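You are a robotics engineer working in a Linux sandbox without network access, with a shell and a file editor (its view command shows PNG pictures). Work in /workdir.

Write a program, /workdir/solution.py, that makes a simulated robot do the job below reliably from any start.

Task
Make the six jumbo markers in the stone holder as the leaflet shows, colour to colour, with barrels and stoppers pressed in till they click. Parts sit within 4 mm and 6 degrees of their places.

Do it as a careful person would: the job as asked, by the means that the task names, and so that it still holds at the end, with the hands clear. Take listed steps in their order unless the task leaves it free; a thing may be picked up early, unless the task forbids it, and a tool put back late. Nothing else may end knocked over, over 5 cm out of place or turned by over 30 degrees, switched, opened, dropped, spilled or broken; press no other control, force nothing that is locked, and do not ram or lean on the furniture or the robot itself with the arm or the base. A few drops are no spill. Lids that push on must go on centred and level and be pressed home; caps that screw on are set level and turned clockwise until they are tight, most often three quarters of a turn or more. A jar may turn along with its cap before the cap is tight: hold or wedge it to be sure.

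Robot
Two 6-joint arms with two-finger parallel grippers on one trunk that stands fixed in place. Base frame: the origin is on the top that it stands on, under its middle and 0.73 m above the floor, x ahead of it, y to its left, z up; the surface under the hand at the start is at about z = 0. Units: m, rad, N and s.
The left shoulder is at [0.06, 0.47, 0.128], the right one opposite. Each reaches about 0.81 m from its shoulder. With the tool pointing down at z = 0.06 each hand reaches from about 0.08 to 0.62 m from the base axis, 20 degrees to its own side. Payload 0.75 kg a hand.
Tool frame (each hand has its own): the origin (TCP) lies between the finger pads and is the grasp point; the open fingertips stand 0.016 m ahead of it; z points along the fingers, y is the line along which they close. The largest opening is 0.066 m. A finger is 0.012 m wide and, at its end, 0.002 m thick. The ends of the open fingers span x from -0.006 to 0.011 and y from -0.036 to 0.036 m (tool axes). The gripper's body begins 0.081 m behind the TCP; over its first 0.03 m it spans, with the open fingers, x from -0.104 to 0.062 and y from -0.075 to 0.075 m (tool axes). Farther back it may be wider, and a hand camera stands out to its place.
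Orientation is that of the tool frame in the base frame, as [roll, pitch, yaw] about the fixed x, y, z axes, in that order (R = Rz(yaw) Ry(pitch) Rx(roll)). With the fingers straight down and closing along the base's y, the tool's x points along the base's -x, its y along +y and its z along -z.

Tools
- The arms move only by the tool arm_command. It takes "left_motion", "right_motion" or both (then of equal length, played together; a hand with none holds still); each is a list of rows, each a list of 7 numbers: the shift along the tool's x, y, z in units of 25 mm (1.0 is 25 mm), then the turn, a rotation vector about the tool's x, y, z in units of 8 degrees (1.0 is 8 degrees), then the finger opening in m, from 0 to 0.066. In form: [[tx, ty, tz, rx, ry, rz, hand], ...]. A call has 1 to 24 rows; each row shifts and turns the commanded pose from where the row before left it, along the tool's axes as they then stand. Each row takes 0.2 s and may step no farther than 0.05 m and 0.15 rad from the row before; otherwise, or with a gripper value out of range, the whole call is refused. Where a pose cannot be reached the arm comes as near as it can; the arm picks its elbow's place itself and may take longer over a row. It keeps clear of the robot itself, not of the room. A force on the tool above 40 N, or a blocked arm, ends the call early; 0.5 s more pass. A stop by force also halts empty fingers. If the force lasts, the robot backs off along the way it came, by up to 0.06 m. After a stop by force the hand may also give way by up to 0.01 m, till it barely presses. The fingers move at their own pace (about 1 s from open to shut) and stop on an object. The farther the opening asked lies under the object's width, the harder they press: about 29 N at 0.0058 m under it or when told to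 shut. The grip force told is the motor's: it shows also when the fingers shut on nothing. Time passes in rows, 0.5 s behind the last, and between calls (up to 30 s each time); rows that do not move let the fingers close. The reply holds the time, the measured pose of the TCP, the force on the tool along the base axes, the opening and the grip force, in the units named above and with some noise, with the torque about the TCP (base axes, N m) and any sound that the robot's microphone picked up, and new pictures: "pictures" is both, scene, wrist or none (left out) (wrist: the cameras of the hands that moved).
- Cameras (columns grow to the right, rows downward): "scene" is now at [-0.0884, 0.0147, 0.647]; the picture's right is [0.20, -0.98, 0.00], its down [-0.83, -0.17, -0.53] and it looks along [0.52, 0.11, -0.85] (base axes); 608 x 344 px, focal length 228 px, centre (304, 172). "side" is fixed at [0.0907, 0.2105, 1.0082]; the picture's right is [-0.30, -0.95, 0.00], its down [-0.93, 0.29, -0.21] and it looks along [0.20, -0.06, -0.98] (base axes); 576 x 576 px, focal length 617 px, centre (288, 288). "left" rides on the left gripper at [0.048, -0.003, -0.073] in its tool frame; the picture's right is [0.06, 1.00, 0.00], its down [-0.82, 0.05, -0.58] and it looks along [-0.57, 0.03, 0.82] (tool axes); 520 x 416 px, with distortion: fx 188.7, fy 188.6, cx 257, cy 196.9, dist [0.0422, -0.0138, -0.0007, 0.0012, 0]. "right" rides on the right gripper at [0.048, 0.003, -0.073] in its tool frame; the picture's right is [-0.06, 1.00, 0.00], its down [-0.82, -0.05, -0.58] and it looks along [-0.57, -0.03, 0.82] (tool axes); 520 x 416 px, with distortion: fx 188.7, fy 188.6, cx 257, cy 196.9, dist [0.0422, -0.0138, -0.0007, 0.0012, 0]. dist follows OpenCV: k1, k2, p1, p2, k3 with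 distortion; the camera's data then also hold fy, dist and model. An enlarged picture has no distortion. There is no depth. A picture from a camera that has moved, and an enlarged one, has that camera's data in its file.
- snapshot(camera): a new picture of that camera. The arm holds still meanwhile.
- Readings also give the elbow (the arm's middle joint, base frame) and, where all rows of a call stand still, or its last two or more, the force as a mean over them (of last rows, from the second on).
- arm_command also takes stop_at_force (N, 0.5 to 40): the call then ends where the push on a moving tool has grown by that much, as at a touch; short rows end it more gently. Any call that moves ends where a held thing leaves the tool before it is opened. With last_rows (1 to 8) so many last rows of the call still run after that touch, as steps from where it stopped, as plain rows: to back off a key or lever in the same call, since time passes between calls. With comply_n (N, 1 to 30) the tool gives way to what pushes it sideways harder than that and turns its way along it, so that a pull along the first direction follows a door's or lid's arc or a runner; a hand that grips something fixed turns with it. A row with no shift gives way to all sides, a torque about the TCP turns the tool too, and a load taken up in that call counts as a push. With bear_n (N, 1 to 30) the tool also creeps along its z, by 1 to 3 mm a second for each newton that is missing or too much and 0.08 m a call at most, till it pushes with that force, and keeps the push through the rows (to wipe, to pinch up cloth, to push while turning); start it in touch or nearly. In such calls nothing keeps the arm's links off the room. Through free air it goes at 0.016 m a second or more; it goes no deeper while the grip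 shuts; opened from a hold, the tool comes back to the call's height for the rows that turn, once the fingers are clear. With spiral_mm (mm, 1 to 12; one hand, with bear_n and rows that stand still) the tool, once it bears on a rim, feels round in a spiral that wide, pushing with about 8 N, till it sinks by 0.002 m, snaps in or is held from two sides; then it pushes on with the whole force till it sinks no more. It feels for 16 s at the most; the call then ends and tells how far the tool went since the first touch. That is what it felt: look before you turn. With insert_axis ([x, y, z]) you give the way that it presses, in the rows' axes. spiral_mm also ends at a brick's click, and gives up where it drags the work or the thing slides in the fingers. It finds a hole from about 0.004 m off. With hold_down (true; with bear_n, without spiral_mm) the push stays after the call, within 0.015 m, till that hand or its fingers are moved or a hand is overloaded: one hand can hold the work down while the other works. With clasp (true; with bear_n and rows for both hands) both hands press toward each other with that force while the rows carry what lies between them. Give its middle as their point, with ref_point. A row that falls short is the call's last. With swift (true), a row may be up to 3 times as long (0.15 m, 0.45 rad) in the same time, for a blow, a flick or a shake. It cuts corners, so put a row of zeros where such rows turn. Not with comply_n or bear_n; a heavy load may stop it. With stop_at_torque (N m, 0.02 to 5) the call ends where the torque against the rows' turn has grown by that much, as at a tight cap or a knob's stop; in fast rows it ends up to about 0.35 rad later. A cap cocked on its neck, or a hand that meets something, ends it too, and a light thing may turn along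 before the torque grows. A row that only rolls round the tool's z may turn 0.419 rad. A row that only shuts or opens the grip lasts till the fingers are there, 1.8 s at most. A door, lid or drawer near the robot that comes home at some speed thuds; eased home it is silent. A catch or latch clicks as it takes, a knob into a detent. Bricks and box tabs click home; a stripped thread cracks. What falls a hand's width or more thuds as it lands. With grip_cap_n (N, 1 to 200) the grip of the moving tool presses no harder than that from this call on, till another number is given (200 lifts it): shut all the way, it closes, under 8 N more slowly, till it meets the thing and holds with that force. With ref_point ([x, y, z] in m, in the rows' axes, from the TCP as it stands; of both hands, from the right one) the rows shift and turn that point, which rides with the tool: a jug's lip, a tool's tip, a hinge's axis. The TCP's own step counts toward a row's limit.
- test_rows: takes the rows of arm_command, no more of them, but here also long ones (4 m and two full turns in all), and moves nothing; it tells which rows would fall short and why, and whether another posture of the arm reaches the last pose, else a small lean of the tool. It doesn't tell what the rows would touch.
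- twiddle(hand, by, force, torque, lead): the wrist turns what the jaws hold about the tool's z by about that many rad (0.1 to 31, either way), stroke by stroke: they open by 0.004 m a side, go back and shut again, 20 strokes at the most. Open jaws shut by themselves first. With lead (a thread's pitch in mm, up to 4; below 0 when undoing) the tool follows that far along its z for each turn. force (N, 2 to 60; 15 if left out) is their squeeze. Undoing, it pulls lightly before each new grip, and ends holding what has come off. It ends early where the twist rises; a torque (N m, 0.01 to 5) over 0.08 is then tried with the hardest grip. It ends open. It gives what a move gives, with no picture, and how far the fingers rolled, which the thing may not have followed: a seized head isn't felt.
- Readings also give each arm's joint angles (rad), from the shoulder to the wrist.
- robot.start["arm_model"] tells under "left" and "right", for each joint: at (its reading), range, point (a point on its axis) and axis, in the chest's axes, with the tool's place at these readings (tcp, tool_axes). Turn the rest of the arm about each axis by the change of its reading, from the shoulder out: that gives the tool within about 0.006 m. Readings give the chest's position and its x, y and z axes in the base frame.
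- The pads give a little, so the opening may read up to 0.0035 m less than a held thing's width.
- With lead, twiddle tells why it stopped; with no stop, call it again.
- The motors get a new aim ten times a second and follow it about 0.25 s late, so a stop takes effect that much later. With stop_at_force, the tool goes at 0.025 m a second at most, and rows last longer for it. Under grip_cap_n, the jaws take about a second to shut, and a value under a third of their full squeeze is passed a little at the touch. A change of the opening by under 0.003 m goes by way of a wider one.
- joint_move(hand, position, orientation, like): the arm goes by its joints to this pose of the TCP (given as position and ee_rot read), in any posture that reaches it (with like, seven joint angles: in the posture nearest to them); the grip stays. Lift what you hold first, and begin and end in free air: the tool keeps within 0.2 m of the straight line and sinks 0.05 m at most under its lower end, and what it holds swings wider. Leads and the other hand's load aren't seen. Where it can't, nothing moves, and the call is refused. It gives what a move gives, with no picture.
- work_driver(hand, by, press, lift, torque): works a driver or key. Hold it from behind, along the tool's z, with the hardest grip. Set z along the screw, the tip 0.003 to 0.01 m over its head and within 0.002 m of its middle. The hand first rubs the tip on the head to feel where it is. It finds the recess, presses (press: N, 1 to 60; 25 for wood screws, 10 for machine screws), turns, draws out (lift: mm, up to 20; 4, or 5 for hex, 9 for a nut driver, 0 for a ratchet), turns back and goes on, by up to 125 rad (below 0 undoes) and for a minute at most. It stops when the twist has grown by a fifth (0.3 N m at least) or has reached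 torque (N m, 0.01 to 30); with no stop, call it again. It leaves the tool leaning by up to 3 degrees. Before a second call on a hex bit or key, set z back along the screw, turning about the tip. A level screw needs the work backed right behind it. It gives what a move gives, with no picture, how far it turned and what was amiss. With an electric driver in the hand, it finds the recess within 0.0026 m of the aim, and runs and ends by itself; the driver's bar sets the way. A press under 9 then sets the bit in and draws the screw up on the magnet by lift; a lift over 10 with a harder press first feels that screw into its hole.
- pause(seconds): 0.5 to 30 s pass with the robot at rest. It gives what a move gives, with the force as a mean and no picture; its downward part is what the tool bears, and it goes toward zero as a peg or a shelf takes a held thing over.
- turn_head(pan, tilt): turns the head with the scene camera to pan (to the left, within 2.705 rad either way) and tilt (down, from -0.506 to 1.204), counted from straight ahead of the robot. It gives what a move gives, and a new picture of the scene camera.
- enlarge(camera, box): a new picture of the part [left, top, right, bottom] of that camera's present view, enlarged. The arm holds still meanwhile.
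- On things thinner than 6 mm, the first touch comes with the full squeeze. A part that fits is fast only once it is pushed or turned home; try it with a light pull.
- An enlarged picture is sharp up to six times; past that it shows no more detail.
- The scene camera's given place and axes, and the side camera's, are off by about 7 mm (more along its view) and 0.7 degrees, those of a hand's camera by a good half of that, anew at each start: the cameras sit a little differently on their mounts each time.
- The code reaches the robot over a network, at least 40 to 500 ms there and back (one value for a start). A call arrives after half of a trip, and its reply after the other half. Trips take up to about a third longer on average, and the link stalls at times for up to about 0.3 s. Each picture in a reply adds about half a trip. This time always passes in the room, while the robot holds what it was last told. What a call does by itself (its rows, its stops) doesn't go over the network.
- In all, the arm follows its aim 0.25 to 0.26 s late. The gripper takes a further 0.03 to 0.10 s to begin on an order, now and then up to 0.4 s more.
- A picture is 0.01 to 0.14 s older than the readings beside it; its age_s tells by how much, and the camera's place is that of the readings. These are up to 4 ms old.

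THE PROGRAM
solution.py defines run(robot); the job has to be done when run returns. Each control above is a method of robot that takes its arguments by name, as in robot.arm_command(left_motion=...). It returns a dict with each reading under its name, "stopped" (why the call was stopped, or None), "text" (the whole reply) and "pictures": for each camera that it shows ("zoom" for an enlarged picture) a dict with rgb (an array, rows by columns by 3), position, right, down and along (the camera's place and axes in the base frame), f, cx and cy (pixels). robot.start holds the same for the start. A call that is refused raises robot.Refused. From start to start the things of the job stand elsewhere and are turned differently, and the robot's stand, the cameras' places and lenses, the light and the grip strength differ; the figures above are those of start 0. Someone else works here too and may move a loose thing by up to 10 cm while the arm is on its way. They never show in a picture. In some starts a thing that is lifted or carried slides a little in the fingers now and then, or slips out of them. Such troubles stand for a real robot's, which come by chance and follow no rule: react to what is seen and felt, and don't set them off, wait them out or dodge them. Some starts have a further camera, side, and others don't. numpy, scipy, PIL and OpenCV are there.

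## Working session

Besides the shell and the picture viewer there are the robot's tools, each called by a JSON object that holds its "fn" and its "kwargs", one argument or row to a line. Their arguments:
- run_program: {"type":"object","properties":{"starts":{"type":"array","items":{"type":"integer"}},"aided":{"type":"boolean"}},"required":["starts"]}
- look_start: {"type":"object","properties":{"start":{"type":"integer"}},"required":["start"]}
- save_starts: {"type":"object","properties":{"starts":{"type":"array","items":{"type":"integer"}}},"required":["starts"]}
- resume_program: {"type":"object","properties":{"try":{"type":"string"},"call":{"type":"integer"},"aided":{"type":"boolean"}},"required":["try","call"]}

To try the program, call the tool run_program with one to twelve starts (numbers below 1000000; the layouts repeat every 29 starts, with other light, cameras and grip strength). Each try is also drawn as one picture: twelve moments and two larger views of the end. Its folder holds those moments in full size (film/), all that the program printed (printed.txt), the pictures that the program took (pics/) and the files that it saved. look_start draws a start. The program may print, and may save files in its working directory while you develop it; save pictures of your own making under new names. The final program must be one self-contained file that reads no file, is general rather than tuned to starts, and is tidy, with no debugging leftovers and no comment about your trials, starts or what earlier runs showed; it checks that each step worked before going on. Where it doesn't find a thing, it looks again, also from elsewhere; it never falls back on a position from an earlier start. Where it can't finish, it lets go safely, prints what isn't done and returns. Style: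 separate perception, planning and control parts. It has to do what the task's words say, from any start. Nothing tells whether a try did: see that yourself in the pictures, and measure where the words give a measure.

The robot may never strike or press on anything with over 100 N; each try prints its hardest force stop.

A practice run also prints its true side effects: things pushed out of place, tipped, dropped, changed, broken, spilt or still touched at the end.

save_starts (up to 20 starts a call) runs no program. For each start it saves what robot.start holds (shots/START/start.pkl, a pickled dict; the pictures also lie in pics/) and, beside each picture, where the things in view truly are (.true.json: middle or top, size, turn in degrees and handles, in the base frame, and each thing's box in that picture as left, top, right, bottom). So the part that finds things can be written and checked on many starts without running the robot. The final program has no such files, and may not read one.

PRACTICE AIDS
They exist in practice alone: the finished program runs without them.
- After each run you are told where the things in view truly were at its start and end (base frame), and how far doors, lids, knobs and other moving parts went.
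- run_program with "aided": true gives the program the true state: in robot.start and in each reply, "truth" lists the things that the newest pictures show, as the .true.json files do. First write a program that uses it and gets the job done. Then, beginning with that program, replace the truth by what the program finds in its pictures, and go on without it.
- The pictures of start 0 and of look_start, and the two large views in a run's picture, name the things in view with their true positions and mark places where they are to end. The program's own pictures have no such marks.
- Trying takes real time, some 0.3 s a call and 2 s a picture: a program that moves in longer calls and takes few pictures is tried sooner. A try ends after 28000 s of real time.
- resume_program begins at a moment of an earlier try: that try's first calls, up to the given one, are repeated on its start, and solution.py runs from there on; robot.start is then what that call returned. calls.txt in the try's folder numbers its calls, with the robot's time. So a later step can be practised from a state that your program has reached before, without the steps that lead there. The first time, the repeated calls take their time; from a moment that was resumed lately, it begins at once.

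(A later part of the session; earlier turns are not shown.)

```bash
cd /workdir && cat src/d1_survey.py src/d2_eye.py
```

```text
# ======================================================================================
# Perception: finding things anywhere in a picture
# ======================================================================================

WORK_AREA = np.array([(0.0, 0.35, 0.0), (0.0, -0.35, 0.0), (0.56, -0.42, 0.0), (0.56, 0.4, 0.0),
                      (0.45, 0.56, 0.14), (0.12, 0.56, 0.14)])
CELL = 0.0035
SIZE_TELLS = 0.2  # up to this distance, a part's size in the picture tells how far off it is
TABLE = np.stack(np.meshgrid(np.arange(-0.02, 0.66, CELL), np.arange(-0.55, 0.62, CELL), 0.0, indexing="ij"), -1)[:, :, 0]
HOLE = Shape("hole", 0.0, 0.0074, (Piece(((0.0074, 0.0), (0.0074, -0.0001)), DARK),))


def overview(robot):
    """A sharp picture of the work area, put together from four enlargements."""
    wide = View(robot.turn_head(pan=0.1, tilt=1.0)["pictures"]["scene"])
    corners, frame = wide.pixels(wide.stated, WORK_AREA), np.array([wide.width, wide.height])
    size = frame * min(0.5, (np.ptp(corners, axis=0) / frame).max() / 2)
    origin = np.clip((corners.min(0) + corners.max(0)) / 2 - size, 0, frame - 2 * size)
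    tiles = [[robot.enlarge(camera="scene", box=np.r_[origin + size * (i, j), origin + size * (i + 1, j + 1)].tolist())
              ["pictures"]["zoom"] for i in range(2)] for j in range(2)]
    return View(dict(tiles[0][0], rgb=np.vstack([np.hstack([tile["rgb"] for tile in row]) for row in tiles])))


class Survey:
    """Brings the world up to date with one picture, taken from a known camera pose."""

    def __init__(self, world, view, camera):
        self.world, self.view, self.camera = world, view, camera

    def update(self, held):
        """Find the blocks and all parts that are neither fitted nor held. What is hidden keeps its pose."""
        world = self.world
        if not self.find_holder():
            raise Trouble("the holder is not in sight")
        parts = [part for part in world.parts.values() if not part.fitted and part not in held]
        for shape, rack in world.racks.items():
            self.find_rack(rack, shape, [part for part in parts if part.shape is shape
                                         and (part.block is rack or not part.local)])
        if world.leaflet is None:
            world.leaflet = self.find_leaflet()
        world.bare_spots = self.find_bare_spots()
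        for part in parts:
            if not part.block:
                part.put(self.find_loose(part) or part.local)

    def at_height(self, point, height):
        """The point on the same line of sight at another height."""
        eye = self.camera.p
        return eye + (point - eye) * (height - eye[2]) / (point[2] - eye[2])

    def likeness(self, shape, top, spots):
        """For each paint and spot: how well a part standing there, with its top at that height, fits the picture."""
        outline = Outline(part_strokes(Part(shape, 0), Pose(), np.array([0.4, 0.0, 0.6]), 800.0))
        outline = outline[(outline.points[:, 2] > -0.05) & (outline.kinds == (DARK if shape is HOLE else 0))]
        outline = outline[::max(1, len(outline) // 16)]
        toward = unit((self.camera.p - spots) * LEVEL)
        across = np.cross(UP, toward)
        score = 0.0
        for sign in (1, -1):
            for x, y, z in outline.points - sign * 0.0025 * outline.outward:
                pixels = self.view.pixels(self.camera, spots * LEVEL + x * toward + y * across + (top + z) * UP)
                score += sign * self.view.lookup(self.view.paints, pixels, slice(None)) * self.view.inside(pixels)
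        return score / len(outline)

    # ---------------------------------------------------------------- holder and racks

    def search_block(self, block, maps):
        """The three poses in which a block's holes collect the most from these maps, one over the table for each hole."""
        best, yaws = np.full(TABLE.shape[:2], -np.inf), np.zeros(TABLE.shape[:2])
        for yaw in np.radians(np.arange(0, 360, 2.5)):
            steps = np.rint(block.holes @ turn(yaw * UP)[:2, :2].T / CELL).astype(int)
            total = sum(np.roll(layer, -step, (0, 1)) for layer, step in zip(maps, steps))
            yaws, best = np.where(total > best, yaw, yaws), np.maximum(total, best)
        if block.pose:
            best[norm(TABLE - block.pose.p, axis=-1) > 0.16] = -np.inf
        for other in self.world.blocks():
            if other is not block and other.size[1] > block.size[1]:  # a small rack's holes also match a large one's
                best[other.covers(TABLE)] = -np.inf
        poses = []
        for _ in range(3):
            cell = np.unravel_index(best.argmax(), best.shape)
            poses.append(on_table(*TABLE[cell][:2], yaws[cell]))
            best[norm(TABLE - TABLE[cell], axis=-1) < 0.015] = -np.inf
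        return poses

    def fit_block(self, block, pose):
        """Set a block down near this pose where its outline fits best; return the share of it that fits."""
        block.pose = pose
        things = self.world.with_parts(block)
        middle = pose.p + UP * np.mean([block.size[2]] + [part.local.p[2] for part in things[1:]])
        fit = fit_camera(self.view, self.camera, lambda camera: world_outline(self.view, camera, self.world, things),
                         (0.01, 0.01, 0.01, 0.01, 0.01, 0.05), (6, 4, 3, 2), middle)
        moved = self.camera @ fit.camera.inverse()
        block.pose = on_table(*self.at_height(moved(middle), middle[2])[:2], (moved @ pose).yaw)
        note("  block", block.name, block.pose.p, fit.count(), round(fit.share(), 2), len(things) - 1)  # DEV
        return fit.share() if fit.count() > 40 else 0.0

    def find_holder(self):
        holder, before = self.world.holder, self.world.holder.pose
        for colour in range(6):
            self.world.parts[CAP, colour].stand_in(holder, colour, FITTED_TOP[CAP])
        if before and self.fit_block(holder, before) > 0.65:
            return True
        maps = self.likeness(CAP, FITTED_TOP[CAP], TABLE)[:6]
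        for part in self.world.with_parts(holder)[1:]:
            if part.fitted and part.shape is not CAP:
                maps[part.colour] += self.likeness(part.shape, FITTED_TOP[part.shape], TABLE)[part.colour]
        found = self.fit_block(holder, self.search_block(holder, maps)[0]) > 0.4
        holder.pose = holder.pose if found else before
        return found

    def fill_rack(self, shape, parts, pose):
        """See which of these parts stand in which holes of their rack if it has this pose, and fit it."""
        rack = self.world.racks[shape]
        spots = pose(np.c_[rack.holes, np.zeros(len(rack.holes))]) + lattice((0.004, 0.002), (0.004, 0.002), (0, 1))[:, None]
        likeness = self.likeness(shape, RACKED_TOP[shape], spots).max(1)[[part.colour for part in parts]]
        for part in parts:
            part.put(None)
        for row, hole in zip(*linear_sum_assignment(-likeness)):
            if likeness[row, hole] > 0.4:
                parts[row].stand_in(rack, hole, RACKED_TOP[shape])
        return self.fit_block(rack, pose)

    def find_rack(self, rack, shape, parts):
        before = rack.pose
        if before and self.fill_rack(shape, parts, before) > 0.65:
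            return True
        layer = 0.7 * self.likeness(HOLE, rack.size[2], TABLE)[DARK]
        if parts:
            layer = np.maximum(layer, self.likeness(shape, RACKED_TOP[shape], TABLE)[[p.colour for p in parts]].max(0))
        pose = max(self.search_block(rack, [layer] * len(rack.holes)), key=lambda pose: self.fill_rack(shape, parts, pose))
        found = self.fill_rack(shape, parts, pose) > 0.4
        if not found:
            rack.pose = before
            for part in parts:
                part.put(None)
        return found

    # ---------------------------------------------------------------- loose parts

    def seeds(self, part, area):
        """Spots of the table or of a block's top where the part's paint shows and nothing known explains it."""
        cells = TABLE + part.shape.radius * UP
        pixels = self.view.pixels(self.camera, cells)
        paint = self.view.lookup(self.view.paints, pixels, part.colour) * self.view.shows(self.camera, cells)
        painted = paint > 0.2
        others = [(other.shape, other.pose) for other in self.world.located()
                  if other.colour == part.colour and other is not part]
        paint[painted] *= ~hidden(cells[painted], self.camera.p, others, swell=0.004)
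        blobs = cv2.blur(paint, (3, 3)) - cv2.blur(paint, (13, 13))
        blobs[~area] = 0
        for _ in range(4):
            if blobs.max() < 0.3:
                break
            point = cells.reshape(-1, 3)[blobs.argmax()]
            blobs[norm(cells - point, axis=-1) < 0.025] = 0
            yield point * LEVEL
            for block in self.world.blocks():
                above = self.at_height(point, point[2] + block.size[2])
                if block.covers(above):
                    yield above - point[2] * UP

    def guesses(self, part, spot):
        """The few ways of standing or lying near a spot that suit the part's paint best."""
        shape, scored = part.shape, []
        for axis in (*level_directions(24), *{BARREL: [-UP], CORE: [UP], STOPPER: [UP, -UP]}[shape]):
            pose = resting(shape, spot, axis)
            shifts = lattice((0.01, 0.002), (0.01, 0.002), (shape.length / 2, 0.002)) @ pose.R.T
            outline = part_outline(self.view, self.camera, part, pose)
            shift, score = best_shift(self.view, self.camera, outline, shifts[abs(shifts[:, 2]) < 0.001], 0.0015)
            scored.append((score + (axis[2] > 0.5), pose.shifted(shift)))
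        return [pose for _, pose in sorted(scored, key=lambda entry: -entry[0])[:5]]

    def try_pose(self, part, pose):
        """Fit a loose part from this pose on: the fit's merit and the pose."""
        view, camera = self.view, self.camera
        height = pose(part.shape.tip / 2)[2]
        shifts = lattice((0.0028, 0.0007), (0.0028, 0.0007), (0.0, 1.0)) @ attitude(pose.p - camera.p).T
        pose = pose.shifted(best_shift(view, camera, part_outline(view, camera, part, pose), shifts, 0.0008)[0])
        fitted, fit = fit_part(view, camera, part, pose, (0.005, 0.005, 0.005, 0.01, 0.01, 0.2), pose(part.shape.tip / 2),
                               lambda outline: visible(view, camera, self.world, outline, part))
        seen = len(fit.outline) / max(len(part_outline(view, camera, part, fitted)), 1)
        usual = np.interp(pose.axis[2], (-1, 0, 1), (-0.2, 0.0, 0.1))  # most stoppers stand on their plugs
        middle = fitted(part.shape.tip / 2)
        note("   loose", part.name, pose.p * 1000, pose.axis, fit.count(), round(fit.share(), 2), round(seen, 2), (middle[2] - height) * 1000)  # DEV
        if norm(middle - camera.p) > SIZE_TELLS:
            fitted = fitted.shifted(self.at_height(middle, height) - middle)
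        return (fit.share() * min(1.0, 0.4 + seen) + usual) * (fit.count() >= 12), fitted

    def find_loose(self, part, near=None):
        """The pose of a part that stands or lies about, or None. Unless it is sought near a spot, its doubted places count less."""
        area = ~self.world.behind_leaflet(TABLE)
        if near is not None:
            area &= norm((TABLE - near) * LEVEL, axis=-1) < 0.13
        tries = [self.try_pose(part, pose) for spot in self.seeds(part, area) for pose in self.guesses(part, spot)]
        if near is None:
            tries = [(merit - 0.2 * sum(norm(pose(part.shape.tip / 2) - spot) < 0.025 for spot in part.not_at), pose)
                     for merit, pose in tries]
        merit, pose = max(tries, key=lambda entry: entry[0], default=(0.0, None))
        note("  found", part.name, round(merit, 2), sorted([round(float(t[0]), 2) for t in tries])[::-1][:8])  # DEV
        return pose if merit > 0.6 else None

    # ---------------------------------------------------------------- surroundings

    def find_leaflet(self):
        """The ends of the foot of the leaflet, a large white sheet that stands behind the work."""
        pixels = self.view.pixels(self.camera, TABLE)
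        saturation, value = (self.view.lookup(image, pixels) for image in (self.view.saturation, self.view.value))
        shown = self.view.inside(pixels)
        white = shown & (saturation < 0.6 * np.median(saturation[shown])) & (value > 0.85 * np.median(value[shown]))
        white &= ~self.world.holder.covers(TABLE, 0.03) & (TABLE[..., 0] > 0.25) & (abs(TABLE[..., 1]) < 0.5)
        white = cv2.morphologyEx(white.astype(np.uint8), cv2.MORPH_CLOSE, np.ones((3, 3)))
        _, labels, stats, _ = cv2.connectedComponentsWithStats(cv2.morphologyEx(white, cv2.MORPH_OPEN, np.ones((5, 5))))
        if len(stats) < 2 or stats[1:, cv2.CC_STAT_AREA].max() * CELL ** 2 < 0.01:
            return None
        sheet = labels == 1 + stats[1:, cv2.CC_STAT_AREA].argmax()
        rim = cv2.convexHull(TABLE[sheet][:, :2].astype(np.float32))[:, 0].astype(float)
        sides = np.roll(rim, -1, 0) - rim
        foot = unit(sides[np.argmax(-sides[:, 1])])
        back = np.array([-foot[1], foot[0]])
        low = rim[rim @ back < (rim @ back).min() + 0.03] @ foot
        return np.array([np.r_[(rim @ back).min() * back + end * foot, 0.0] for end in (low.min(), low.max())])

    def find_bare_spots(self):
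        """Spots in front of the robot round which the picture shows nothing but the table's own colour."""
        pixels = self.view.pixels(self.camera, TABLE)
        colour = self.view.lookup(self.view.smooth, pixels)
        tint = colour / (colour.sum(-1, keepdims=True) + 1e-3)
        shown = self.view.inside(pixels)
        plain = shown & (norm(tint - np.median(tint[shown], axis=0), axis=-1) < 0.06)
        bare = cv2.erode(plain.astype(np.uint8), np.ones((21, 21)))
        return TABLE[::7, ::7][bare[::7, ::7] > 0]


# ======================================================================================
# Perception: a hand's camera
# ======================================================================================

class Eye:
    """Takes a hand's pictures and knows where its camera sits in the grip's frame."""

    def __init__(self, robot, side):
        self.robot, self.side, self.mount = robot, side, None

    def enlarged(self, zoom, top=0.0):
        raw = self.robot.start["pictures"][self.side]
        height, width = np.array(raw["rgb"].shape[:2]) / zoom
        box = [raw["cx"] - width / 2, top * height, raw["cx"] + width / 2, (top + 1) * height]
        return View(self.robot.enlarge(camera=self.side, box=[float(x) for x in box])["pictures"]["zoom"])

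    def calibrate(self, grip, opening):
        """Find the camera's place from the open fingertips; return whether they showed clearly."""
        view = self.enlarged(2.2, 0.4)
        fit = fit_mount(view, grip.inverse() @ view.stated, opening)
        self.mount = fit.camera
        shown_fit("mount", view, fit, self.mount.p * 1000)  # DEV
        return fit.share() > 0.75

    def look(self, world, grip, opening, zoom=1.8):
        view = self.enlarged(zoom)
        mask_fingers(view, self.mount, opening)
        return CloseLook(world, view, self.mount, grip)


class CloseLook:
    """What one picture from a hand's camera tells about the hand, the part in it and the things before it."""

    def __init__(self, world, view, mount, grip):
        self.world, self.view, self.mount = world, view, mount
        self.camera = grip @ mount
        self.held = []      # the shape in the fingers, with its pose in the grip's frame
        self.located = 0.0  # how surely a block has told where the camera is, from 0 to 1

    @property
    def grip(self):
        return self.camera @ self.mount.inverse()

    def hiding(self, camera):
        return [(shape, camera @ self.mount.inverse() @ in_hand) for shape, in_hand in self.held]

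    def block_outline(self, block, camera, but=None):
        things = [thing for thing in self.world.with_parts(block) if thing is not but]
        return world_outline(self.view, camera, self.world, things, self.hiding(camera))

    def locate(self, block, span, but=None):
        """Find the camera's true pose from a block that is within span of where it should show."""
        def outline_from(camera):
            return self.block_outline(block, camera, but)

        def plausible(fit):
            jump = self.grip.inverse() @ fit.camera @ self.mount.inverse()
            return norm(jump.p) < span + 0.003 and norm(rotvec_of(jump.R)) < 0.05 + 5 * span

        shifts = lattice((span, span / 12), (span, span / 12), (span / 2, span / 6))
        shift, _ = best_shift(self.view, self.camera, outline_from(self.camera), shifts)
        fits = [fit_camera(self.view, start, outline_from, (span / 2, span), (12, 8, 5, 3, 2, 2),
                           prior=self.camera, play=block.leaning)
                for start in [self.camera] + [self.camera.shifted(-shift)] * bool(norm(shift) > 0.002)]
        fit = max(fits, key=lambda fit: fit.worth() - 1000 * (not plausible(fit)))
        shown_fit("locate " + block.name, self.view, fit, (fit.camera.p - self.camera.p) * 1000, np.degrees(rotvec_of(fit.camera.R @ self.camera.R.T)), plausible(fit))  # DEV
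        if plausible(fit) and fit.share() > 0.45 and fit.count() > 20 + 750 * span:
            self.camera, self.located = fit.camera, min(fit.count() / 200, 1.0)
        return self.located > 0

    def should_show(self, block):
        return len(self.block_outline(block, self.camera)) > 120

    def fit_near(self, part, pose, span, slack, foot=None):
        """Fit a part whose top is within span of this pose's. With a foot, it stands in a hole and leans about that point."""
        def shown(outline):
            return visible(self.view, self.camera, self.world, outline, part, self.hiding(self.camera))

        outline = part_outline(self.view, self.camera, part, pose)
        outline = outline[shown(outline) & (outline.points[:, 2] > pose.p[2] - 0.03)]
        shift, _ = best_shift(self.view, self.camera, outline, lattice((span, 0.001), (span, 0.001), (0.002, 0.002)), 0.0015)
        if foot is None:
            pivot, moved = pose(part.shape.tip / 2), pose.shifted(shift)
        else:
            pivot, moved = foot, pose.turned(turn_onto(pose.p - foot, pose.p + shift - foot), foot)
        fits = [fit_part(self.view, self.camera, part, start, slack, pivot, shown) for start in (pose, moved)]
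        return max(fits, key=lambda entry: entry[1].count())

    def fit_standing(self, part, pose, span):
        if part.hole is None:
            return self.fit_near(part, pose, span, (0.003, 0.003, 0.002, 0.01, 0.01, 0.1))
        foot = part.block.hole(part.hole, part.block.rim - FOOT)
        return self.fit_near(part, pose, span, (0.0006, 0.0006, 0.0002, 0.02, 0.02, 0.001), foot)

    def measure(self, part, span):
        """The true pose of a part that is within span of where it is thought to be, or None if it does not show there."""
        found, fit = self.fit_standing(part, part.pose, span)
        shown_fit("measure " + part.name, self.view, fit, (found.p - part.pose.p) * 1000, found.axis)  # DEV
        return found if fit.share() > 0.45 and fit.count() > 20 else None

    def shows_bore(self, host):
        """Whether nothing stands out of a cap or barrel."""
        _, fit = self.fit_standing(host, host.pose, 0.004)
        rim = fit.matched[fit.outline.kinds == DARK]
        note("  bore", host.name, rim.sum(), len(rim))  # DEV
        return rim.sum() > 0.6 * len(rim) + 2

    def measure_held(self, part, in_hand, settled):
        """A held part's pose in the grip's frame, or None if it does not show.

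        It may have slid or swung between the pads. The last pose only gives way to a clearly better one.
        """
        view, mount = self.view, self.mount

        def shown(outline):
            return view.shows(mount, outline.points)

        def fitted(pose, slack=(0.003, 0.001, 0.003, 0.01, 0.03 if part.shape is STOPPER else 0.06, 0.01)):
            return fit_part(view, mount, part, pose, slack, PINCH, shown)

        def worth(pose, fit):
            between_pads = norm(np.cross(pose.p - PINCH, pose.axis)) < part.shape.radius + 0.002
            return fit.worth() - 25 * angle_between(pose.axis, in_hand.axis) - 1000 * (not between_pads)

        def swung(angle):
            pose = in_hand.turned(turn([0.0, angle, 0.0]), PINCH)
            outline = part_outline(view, mount, part, pose)
            along = np.column_stack([np.cross([0.0, 1.0, 0.0], pose.axis), [0.0, 1.0, 0.0], pose.axis])
            shifts = lattice((0.006, 0.001), (0.0, 1.0), (0.016, 0.001)) @ along.T
            shift, score = best_shift(view, mount, outline[shown(outline)], shifts, 0.001)
            return score, pose.shifted(shift)

        pose, fit = fitted(in_hand, (1e-5, 1e-4)) if settled else fitted(in_hand)
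        shown_fit("held kept " + part.name, view, fit, pose.p * 1000, np.degrees(slant_of(pose)), pose(part.shape.tip) * 1000)  # DEV
        if fit.share() < 0.85:
            bands = np.radians(np.arange(-50, 55, 3)).reshape(7, -1)
            tries = [fitted(max(map(swung, band), key=lambda entry: entry[0])[1]) for band in bands]
            moved, moved_fit = fitted(max(tries, key=lambda entry: worth(*entry))[0])
            shown_fit("held moved " + part.name, view, moved_fit, moved.p * 1000, np.degrees(slant_of(moved)), moved(part.shape.tip) * 1000)  # DEV
            if worth(moved, moved_fit) > worth(pose, fit) + 6:
                pose, fit = moved, moved_fit
        if fit.merit() < 0.35:
            return None
        self.held = [(part.shape, pose)]
        silhouette = cv2.convexHull(view.pixels(mount, fit.outline.points).astype(np.int32))
        cv2.fillConvexPoly(view.paints[part.colour], silhouette, 0.0)  # so that it is not taken for its cap or barrel
        return pose

    def shows_core(self, barrel):
        """Whether a barrel holds its core: the core's top is lighter than the wall above it, an empty bore darker."""
        pose = self.measure(barrel, 0.004) or barrel.pose
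        eye, mouth = pose.inverse()(self.camera.p), lattice((0.0056, 0.0004), (0.0056, 0.0004), (0.0, 1.0))
        mouth = mouth[norm(mouth, axis=1) < 0.0056]
        off_axis = norm((mouth + (mouth - eye) * (FITTED_TOP[BARREL] - FITTED_TOP[CORE]) / eye[2]) * LEVEL, axis=1)
        light = self.view.lookup(self.view.value, self.view.pixels(self.camera, pose(mouth)))
        top, wall = light[off_axis < 0.0055], light[(off_axis > 0.0072) & (off_axis < 0.0105)]
        note("  core?", len(top), len(wall), np.median(top) / np.median(wall))  # DEV
        return min(len(top), len(wall)) > 10 and bool(np.median(top) > 0.9 * np.median(wall))

    def search_seat(self, part):
        """The pose of a part that stands loosely in its own cap or barrel, or None."""
        seat, tries = self.world.final_seat(part), []
        for depth in np.arange(seat.depth, 0.0, -0.003):
            pose = seat.pose.shifted((seat.depth - depth) * seat.pose.axis)
            tries.append(self.fit_near(part, pose, 0.15 * part.shape.length, (0.0006, 0.0006, 0.002, 0.1, 0.1, 0.001),
                                       seat.host.pose.p))
        pose, fit = max(tries, key=lambda entry: entry[1].merit())
        shown_fit("in seat " + part.name, self.view, fit, (pose.p - seat.pose.p) * 1000, pose.axis)  # DEV
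        return pose if fit.merit() > 0.6 else None

    def search(self, part, near=None):
        return Survey(self.world, self.view, self.camera).find_loose(part, near)
```

```bash
cd /workdir && cat src/e_plan.py
```

```text
# ======================================================================================
# Planning: the arm, the grasp and the way
# ======================================================================================

UPPER_ARM, FOREARM, WRIST_TO_TCP = 0.306, 0.300, 0.200
REACH = 0.590               # of the wrist from the shoulder, a little short of the stretched arm
WRIST_PITCH = (0.32, 2.08)  # clear of the straight wrist and of the joint's stop
WRIST_ROLL = 2.6
LENS = np.array([0.046, 0.0, -0.074])
HOVER = 0.035               # the gap at which a hand first looks at what it is to take or enter
SPINS = turn(np.radians(np.arange(0, 360, 10))[:, None] * UP)
SLANTS = np.radians([-140, -125, -110, -90, -70, -55, -30, -15, 0, 10, 18, 26, 34, 42, 49, 55, 61, 75, 90, 110, 125, 140])
BEST_SLANT = {BARREL: 0.35, CORE: 0.55, STOPPER: 0.5}
RELAY_COST = 3.0            # of setting a part down and taking it again
LEEWAY = 0.003              # how far off its middle a loose part may be gripped, to keep the fingers off its neighbour


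class Linkage:
    """An arm's geometry, and how its grip truly lies from where the readings put the TCP.

    A posture is the arm's heading, the slopes of upper arm and forearm and the wrist's roll, pitch and roll.
    """

    def __init__(self, shoulder):
        self.shoulder = shoulder
        self.offset, self.grip_in_tool = np.zeros(3), Pose((0.0029, 0.0, 0.0008))
        self.sightings = []  # each a sensitivity and the error that was seen, scaled by how sure that is

    def grip(self, tool):
        return (tool @ self.grip_in_tool).shifted(self.offset)

    def tool(self, grip):
        return grip.shifted(-self.offset) @ self.grip_in_tool.inverse()

    def sensitivity(self, grip):
        """How the grip shifts and turns with likely errors of the joints, of the world's frame and of its own origin."""
        _, (elbow,), (wrist,) = self.frames(self.postures(grip[None])[0])
        across, forearm = unit(np.cross(UP, wrist - self.shoulder)), unit(wrist - elbow)
        hinges = [(self.shoulder, 0.01 * UP), (self.shoulder, 0.01 * across), (elbow, 0.01 * across),
                  (wrist, 0.04 * forearm), (wrist, 0.04 * unit(np.cross(forearm, grip.axis))), (wrist, 0.05 * grip.axis)]
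        hinges += [(MIDDLE, 0.01 * axis) for axis in np.eye(3)]
        return np.transpose([np.r_[np.cross(axis, grip.p - point), axis] for point, axis in hinges]
                            + [np.r_[shift, 0, 0, 0] for shift in (*0.01 * np.eye(3), *0.003 * grip.R.T)])

    def correct(self, tool, grip, weight):
        """Take in that the grip was seen at this pose while the readings gave that tool pose."""
        self.grip_in_tool.R = tool.R.T @ grip.R
        self.offset = grip.p - tool(self.grip_in_tool.p)
        error = np.r_[self.offset, rotvec_of(grip.R @ tool.R.T)]
        self.sightings.append(np.c_[self.sensitivity(grip), error] * weight / np.repeat([[0.0015], [0.007]], 3, axis=0))

    def expect(self, grip):
        """Take on the error that the sightings so far foretell near this grip pose."""
        if self.sightings:
            rows = np.vstack(self.sightings[-40:])
            ways, seen = rows[:, :-1], rows[:, -1]
            error = self.sensitivity(grip) @ np.linalg.solve(ways.T @ ways + np.eye(ways.shape[1]), ways.T @ seen)
            self.offset, self.grip_in_tool.R = error[:3], turn(grip.R.T @ error[3:])

    @staticmethod
    def forearm_frames(heading, slope):
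        return Rotation.from_euler("ZY", np.c_[heading, np.pi / 2 - slope])

    def postures(self, grips):
        """The nearest postures within the arm's limits, and the strain in each (infinite where it falls short)."""
        tools = self.tool(grips)
        x, y, height = (tools.p - WRIST_TO_TCP * tools.axis - self.shoulder).T
        wanted = norm([x, y, height], axis=0)
        span = np.clip(wanted, 0.16, REACH)
        slope, heading = np.arcsin(np.clip(height / span, -1, 1)), np.arctan2(y, x)
        upper = slope + np.arccos((UPPER_ARM ** 2 + span ** 2 - FOREARM ** 2) / (2 * UPPER_ARM * span))
        fore = slope - np.arccos((FOREARM ** 2 + span ** 2 - UPPER_ARM ** 2) / (2 * FOREARM * span))
        wrist = self.forearm_frames(heading, fore).as_matrix().swapaxes(1, 2) @ tools.R
        roll, spin = np.arctan2(wrist[:, 1, 2], wrist[:, 0, 2]), np.arctan2(wrist[:, 2, 1], -wrist[:, 2, 0])
        pitch = np.arccos(np.clip(wrist[:, 2, 2], -1, 1))
        allowed = np.clip(pitch, *WRIST_PITCH)
        strain = (1.5 * excess(span, 0.49, REACH) + excess(pitch, 0.7, WRIST_PITCH[0]) + excess(pitch, 1.85, WRIST_PITCH[1])
                  + excess(np.hypot(x, y), 0.14, 0.07) + 0.2 * roll ** 2 + 0.1 * spin ** 2)
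        short = (span != wanted) | (pitch != allowed) | (abs(roll) > 2.0) | (abs(spin) > WRIST_ROLL) | (abs(heading) > 2.0)
        return np.c_[heading, upper, fore, roll, allowed, spin], np.where(short, np.inf, strain)

    def frames(self, postures):
        """The grip's pose, the elbow and the wrist in each posture."""
        heading, upper, fore = postures.T[:3]
        forearm = self.forearm_frames(heading, fore)
        elbow = self.shoulder + UPPER_ARM * self.forearm_frames(heading, upper).apply(UP)
        wrist = elbow + FOREARM * forearm.apply(UP)
        R = (forearm * Rotation.from_euler("ZYZ", postures[:, 3:])).as_matrix()
        return self.grip(Pose(wrist + WRIST_TO_TCP * R[..., 2], R)), elbow, wrist


def excess(value, harmless, limit):
    """A cost that grows from 0 at a harmless value to 1 at the limit."""
    return np.maximum((value - harmless) / (limit - harmless), 0.0) ** 2


def gripper_hull(*openings):
    """Points on the gripper in the grip's frame, each with the room that it needs as a fourth column."""
    points = []
    for back in (0.0, 0.006, 0.012, 0.02, 0.028, 0.038, 0.048, 0.06, 0.075):
        grown = min(back, 0.06)
        half, thickness = max(0.006, 0.005 + 0.38 * grown), 0.002 + 0.43 * grown
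        points += [(x, side * (opening / 2 + y), TIP - back, 0.0015 + 0.08 * back) for side in (-1, 1)
                   for opening in openings for x in np.linspace(-half, half, 3) for y in (0.0, thickness)]
    for box in (((-0.021, 0.021), (-0.075, 0.075), (-0.098, -0.073)),    # the fingers' rail
                ((0.038, 0.061), (-0.012, 0.012), (-0.095, -0.072)),     # the hand's camera
                ((-0.107, -0.06), (-0.025, 0.025), (-0.115, -0.092)),    # the bracket opposite
                ((-0.125, -0.04), (-0.025, 0.025), (-0.14, -0.12))):
        xs, ys, zs = (np.linspace(low, high, 1 + int(np.ceil((high - low) / 0.025))) for low, high in box)
        points += [(x, y, z, 0.009) for x in xs for y in ys for z in zs]
    return np.array(points + [(0.0, 0.0, z, 0.048) for z in (-0.14, -0.17, -0.2)])


def part_hull(shape, pose):
    heights = np.arange(0.005, shape.length, 0.008)
    return np.c_[pose(-heights[:, None] * UP), np.full(len(heights), shape.radius)]


class Obstacles:
    """All that an arm must keep clear of, as boxes with their upright edges rounded."""

    def __init__(self, world, linkages, but=()):
        self.solids = []
        for part in world.located():
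            if part not in but:
                radius, length = part.shape.radius, part.shape.length
                self.add(part.pose @ Pose(-length / 2 * UP), (radius, radius, length / 2), radius)
        for block in world.blocks():
            self.add(block.pose @ Pose(block.size[2] / 2 * UP), np.array(block.size) / 2, 0.0)
        self.add(Pose(), (0.045, 0.045, 0.7), 0.045)  # the head's pole and its foot
        self.add(Pose(), (0.07, 0.07, 0.03), 0.07)
        for linkage in linkages:
            self.add(Pose(linkage.shoulder * LEVEL), (0.075, 0.075, 0.16), 0.075)
            self.add(Pose(linkage.shoulder * LEVEL), (0.105, 0.105, 0.02), 0.105)
        if world.leaflet is not None:
            left, right = world.leaflet
            back = unit(np.cross(left - right, UP))
            sheet = Pose((left + right) / 2, attitude(np.cos(0.4) * UP + np.sin(0.4) * back))
            self.add(sheet @ Pose((0.1, 0.0, 0.1)), (0.1, norm(left - right) / 2 + 0.01, 0.2), 0.0)

    def add(self, pose, half, rounding):
        self.solids.append((pose, np.array(half) - rounding * LEVEL, rounding))

    def distance(self, points, most=0.1):
        """How far each point is from the nearest solid, up to most."""
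        flat = points.reshape(-1, 3)
        nearest = np.full(len(flat), most)
        x, y, z = (np.ascontiguousarray(c) for c in flat.T)
        for pose, half, rounding in self.solids:
            low, high = (pose.p + sign * (abs(pose.R) @ half + rounding + most) for sign in (-1, 1))
            near = np.flatnonzero((x > low[0]) & (x < high[0]) & (y > low[1]) & (y < high[1]) & (z < high[2]))
            a, b, c = (abs((flat[near] - pose.p) @ pose.R) - half).T
            side = np.hypot(np.maximum(a, 0), np.maximum(b, 0)) + np.minimum(np.maximum(a, b), 0) - rounding
            gap = np.hypot(np.maximum(side, 0), np.maximum(c, 0)) + np.minimum(np.maximum(side, c), 0)
            nearest[near] = np.minimum(nearest[near], gap)
        return nearest.reshape(points.shape[:-1])

    def clearance(self, linkage, postures, hull):
        """The least room to spare round the hand and the forearm in each posture."""
        grips, elbow, wrist = linkage.frames(postures)
        hand = hull[:, :3] @ grips.R.swapaxes(1, 2) + grips.p[:, None]
        forearm = wrist[:, None] + np.linspace(0.1, 1, 7)[:, None] * (elbow - wrist)[:, None]
        return np.minimum((np.minimum(self.distance(hand, 0.085), hand[..., 2] + 0.004) - hull[:, 3]).min(1),
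                          self.distance(forearm).min(1) - 0.055)


def working_opening(shape):
    return 2 * shape.radius + 0.015


def holds(shape):
    """The ways to hold a part, as its poses in the grip's frame: each depth of pinch with each slant."""
    R = np.tile(turn((np.pi + SLANTS)[:, None] * [0.0, 1.0, 0.0]), (len(shape.pinches), 1, 1))
    return Pose(PINCH + np.repeat(shape.pinches, len(SLANTS))[:, None] * R[..., 2], R)


def slant_of(in_hand):
    """The angle between the fingers and the part's axis; above 0, its tip lies on the camera's side."""
    return np.arctan2(-in_hand.axis[..., 0], -in_hand.axis[..., 2])


def pinch_of(in_hand):
    return ((in_hand.p - PINCH) * in_hand.axis).sum(-1)


def clearing_lift(shape, pose, in_hand):
    """How far the hand must rise from gripping a part till the fingertips are clear of it."""
    return 0.006 + pinch_of(in_hand) * max(pose.axis[2], 0.0) + shape.radius * norm(pose.axis[:2])


@dataclass
class Move:
    """A plan to take a part with one arm and set it into a seat."""
    cost: float
    side: str
    grip: Pose
    seat: Seat


class Planner:
    def __init__(self, world, linkages):
        self.world, self.linkages = world, linkages

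    def obstacles(self, *but):
        return Obstacles(self.world, self.linkages.values(), but)

    def best_grips(self, side, part, pose, in_hand, rise, host=None, shunned=(), leeway=0.0):
        """For each way of holding a part at this pose: the cost of the best grip pose, and that pose.

        The hand has to be able to come straight down from rise above, and to see the part on the way.
        Grips like the shunned ones cost more.
        """
        linkage, obstacles, count = self.linkages[side], self.obstacles(part, host), len(in_hand.p)
        spun = Pose(np.tile(pose.p, (len(SPINS), 1)), attitude(pose.axis) @ SPINS)
        ways, spins = np.divmod(np.arange(count * len(SPINS)), len(SPINS))
        grips, rises = spun[spins] @ in_hand[ways].inverse(), (rise + np.zeros(count))[ways, None] * UP
        cost = np.where((grips.axis[:, 2] < -0.42) & (abs(grips.R[:, 2, 1]) < 0.15), 0.0, np.inf)
        for other in shunned:
            cost += 2.0 * np.exp(-(norm(grips.R - other.R, axis=(1, 2)) / 0.6) ** 2)
        hull = gripper_hull(2 * part.shape.radius, working_opening(part.shape))
        for share, weight in ((0.0, 1.0), (1.0, 0.3), (0.5, 0.0)):
            live = np.flatnonzero(np.isfinite(cost))
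            if not len(live):
                break
            postures, strain = linkage.postures(grips[live].shifted(share * rises[live]))
            fine = np.isfinite(strain)
            room = np.full(len(live), -1.0)
            if fine.any():
                room[fine] = obstacles.clearance(linkage, postures[fine], hull)
            cost[live] += np.where(room < -leeway, np.inf, weight * np.where(fine, strain, 0) + 1.5 * excess(room, 0.01, 0.0))
        live = np.flatnonzero(np.isfinite(cost))
        watched = host.pose.p - 0.008 * UP if host else grips[live](PINCH)
        sight = watched + np.linspace(0.1, 0.8, 12)[:, None, None] * (grips[live](LENS) + rises[live] / 2 - watched)
        cost[live] += 2.0 * (obstacles.distance(sight, 0.01).min(0) < 0.003)
        best = cost.reshape(count, -1).argmin(1) + np.arange(count) * len(SPINS)
        return cost[best], grips[best]

    def setting_grips(self, side, part, seat, in_hand, shunned=()):
        """Like best_grips, for setting a part into a seat. The camera has to see its tip and the hole."""
        cost, grips = self.best_grips(side, part, seat.pose, in_hand, seat.depth + HOVER, seat.host, shunned)
        slant, sight = slant_of(in_hand), in_hand(part.shape.tip - HOVER * UP) - LENS
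        cost = cost + excess(abs(slant), 0.3, 0.0)
        if seat.depth:
            cost = (cost + ((slant - BEST_SLANT[part.shape]) / 0.4) ** 2 + 6 * excess(slant, 0.3, 0.0)
                    + 4 * excess(np.arctan2(sight[:, 0], sight[:, 2]), 0.1, 0.18)
                    + 0.6 * (pinch_of(in_hand) > 0.025))
        return np.where(cost < 30.0, cost, np.inf), grips

    def free_spots(self, part):
        """A few bare spots of the table with room for a part, between the arms if possible."""
        spots = self.world.bare_spots
        spots = spots[self.obstacles(part).distance(spots, 0.2) > 0.045 + part.shape.length / 2]
        spots = spots[np.argsort(norm(spots - MIDDLE, axis=1))]
        chosen = []
        for spot in spots:
            if len(chosen) < 8 and all(norm(spot - other) > 0.07 for other in chosen):
                chosen.append(spot)
        return chosen

    def interim_seats(self, part):
        """Places to set a part down on the way: first those where it stands, then those where it lies."""
        spots = self.free_spots(part)
        upright = [Seat(resting(STOPPER, spot, UP)) for spot in spots if part.shape is STOPPER]
        lying = [Seat(resting(part.shape, spot, axis)) for spot in spots for axis in level_directions(8)]
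        return self.world.rack_seats(part) + upright, lying

    def plan(self, part, shunned):
        """The best move that brings a part into its marker, or to where the next move can; None if there is none.

        shunned lists the grips that have failed, for each arm.
        """
        sides, final, ways = list(self.linkages), self.world.final_seat(part), holds(part.shape)
        rise = clearing_lift(part.shape, part.pose, ways) + HOVER
        host, leeway = final.host if self.world.in_seat(part) else None, 0.0 if part.block else LEEWAY
        taking = {side: self.best_grips(side, part, part.pose, ways, rise, host, shunned[side], leeway) for side in sides}
        fitting = {side: self.setting_grips(side, part, final, ways)[0] for side in sides}

        def move_to(seat, setting, further):
            total = np.array([taking[side][0] + setting[side] for side in sides])
            arm, way = np.unravel_index(total.argmin(), total.shape)
            return Move(total.min() + further, sides[arm], taking[sides[arm]][1][way], seat)

        best = move_to(final, fitting, 0.0)
        least = min(taking[side][0].min() for side in sides) + min(fitting[side].min() for side in sides) + RELAY_COST
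        for seats in self.interim_seats(part):
            for seat in seats:
                if best.cost <= least + 1.0:
                    break
                setting = {side: self.setting_grips(side, part, seat, ways)[0] for side in sides}
                further = min((setting[side] + fitting[side]).min() for side in sides) + RELAY_COST
                best = min(best, move_to(seat, setting, further), key=lambda move: move.cost)
            least += 3.0
        return best if np.isfinite(best.cost) else None

    def eased(self, side, part, grip):
        """A grip on a loose part, shifted and turned a little where that gives the fingers more room; and that room."""
        linkage, steps = self.linkages[side], lattice((1.0, 0.5), (1.0, 0.5))
        turned = Pose(R=turn(0.1 * steps[:, :1] * UP) @ grip.R)
        grips = turned.shifted(grip(PINCH) - turned(PINCH) + LEEWAY * steps[:, 1:] * unit(np.cross(grip.R[:, 1], UP)))
        postures, strain = linkage.postures(grips)
        hull = gripper_hull(2 * part.shape.radius, working_opening(part.shape))
        room = np.where(np.isfinite(strain), self.obstacles(part).clearance(linkage, postures, hull), -1.0)
        best = np.argmax(np.minimum(room, 0.005) - 0.0005 * norm(steps, axis=1))
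        note("  eased", steps[best], room[best] * 1000, room[len(room) // 2] * 1000)  # DEV
        return grips[best], room[best]

    def plan_held(self, side, part, in_hand, seats, shunned=()):
        """The best move into one of these seats for a part as it is held, or None."""
        options = [(*self.setting_grips(side, part, seat, in_hand[None], shunned), seat) for seat in seats]
        return min((Move(cost[0], side, grips[0], seat) for cost, grips, seat in options if np.isfinite(cost[0])),
                   key=lambda move: move.cost, default=None)

    def pointing_at(self, side, spot, distance, tilt):
        """The grip pose that points at a spot from this far, tilted away from the arm's shoulder."""
        outward = unit((spot - self.linkages[side].shoulder) * LEVEL)
        axis = np.sin(tilt) * outward - np.cos(tilt) * UP
        return Pose(spot - distance * axis, attitude(axis))

    def nearer_side(self, spot):
        return min(self.linkages, key=lambda side: norm(spot - self.linkages[side].shoulder))

    def search_spots(self, part):
        """Spots from which to look over the whole table: first one arm's and the nearest to where a part was."""
        first = self.nearer_side(part.last_seen)
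        spots = lattice((0.18, 0.18), (0.54, 0.18), (0.0, 1.0)) + (0.22, 0.0, 0.0)
        spots = [spot for spot in spots if all(norm((spot - arm.shoulder) * LEVEL) > 0.17 for arm in self.linkages.values())]
        return sorted([part.last_seen * LEVEL] + spots,
                      key=lambda spot: norm(spot - part.last_seen) + (self.nearer_side(spot) != first))

    def vantage(self, side, grip, hull):
        """The nearest pose back along the fingers that has plenty of room all round."""
        linkage = self.linkages[side]
        postures, _ = linkage.postures(grip.shifted(-np.arange(0.015, 0.3, 0.02)[:, None] * grip.axis))
        room = self.obstacles().clearance(linkage, postures, hull)
        return linkage.frames(postures)[0][np.argmax(np.minimum(room, 0.03))]

    def route(self, side, start, goal, hull):
        """The grip's poses along the lowest clear way from start to goal, in three legs: up, across and down."""
        linkage, obstacles, best = self.linkages[side], self.obstacles(), None
        for extra in np.arange(0.0, 0.2, 0.025):
            height = max(start.p[2], goal.p[2]) + extra
            up, down = (linkage.postures(end.shifted(np.linspace(
                0.0, height - end.p[2], 2 + int((height - end.p[2]) / 0.03))[:, None] * UP))[0] for end in (start, goal))
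            legs = [up, np.linspace(up[-1], down[-1], 2 + int(abs(up[-1] - down[-1]).max() / 0.07)), down[::-1]]
            postures = np.vstack(legs)
            places = linkage.frames(postures)[0].p
            aside = np.minimum(*(norm((places - end.p) * LEVEL, axis=1) for end in (start, goal)))
            spare = obstacles.clearance(linkage, postures, hull) - np.minimum(aside, 0.025)
            spare = spare[aside > 0.002].min(initial=0.0)
            if best is None or spare > best[0] + 0.002:
                best = spare, legs
            if spare >= 0.0:
                break
        return [linkage.frames(leg)[0] for leg in best[1] if abs(leg[-1] - leg[0]).max() > 0.003]
```

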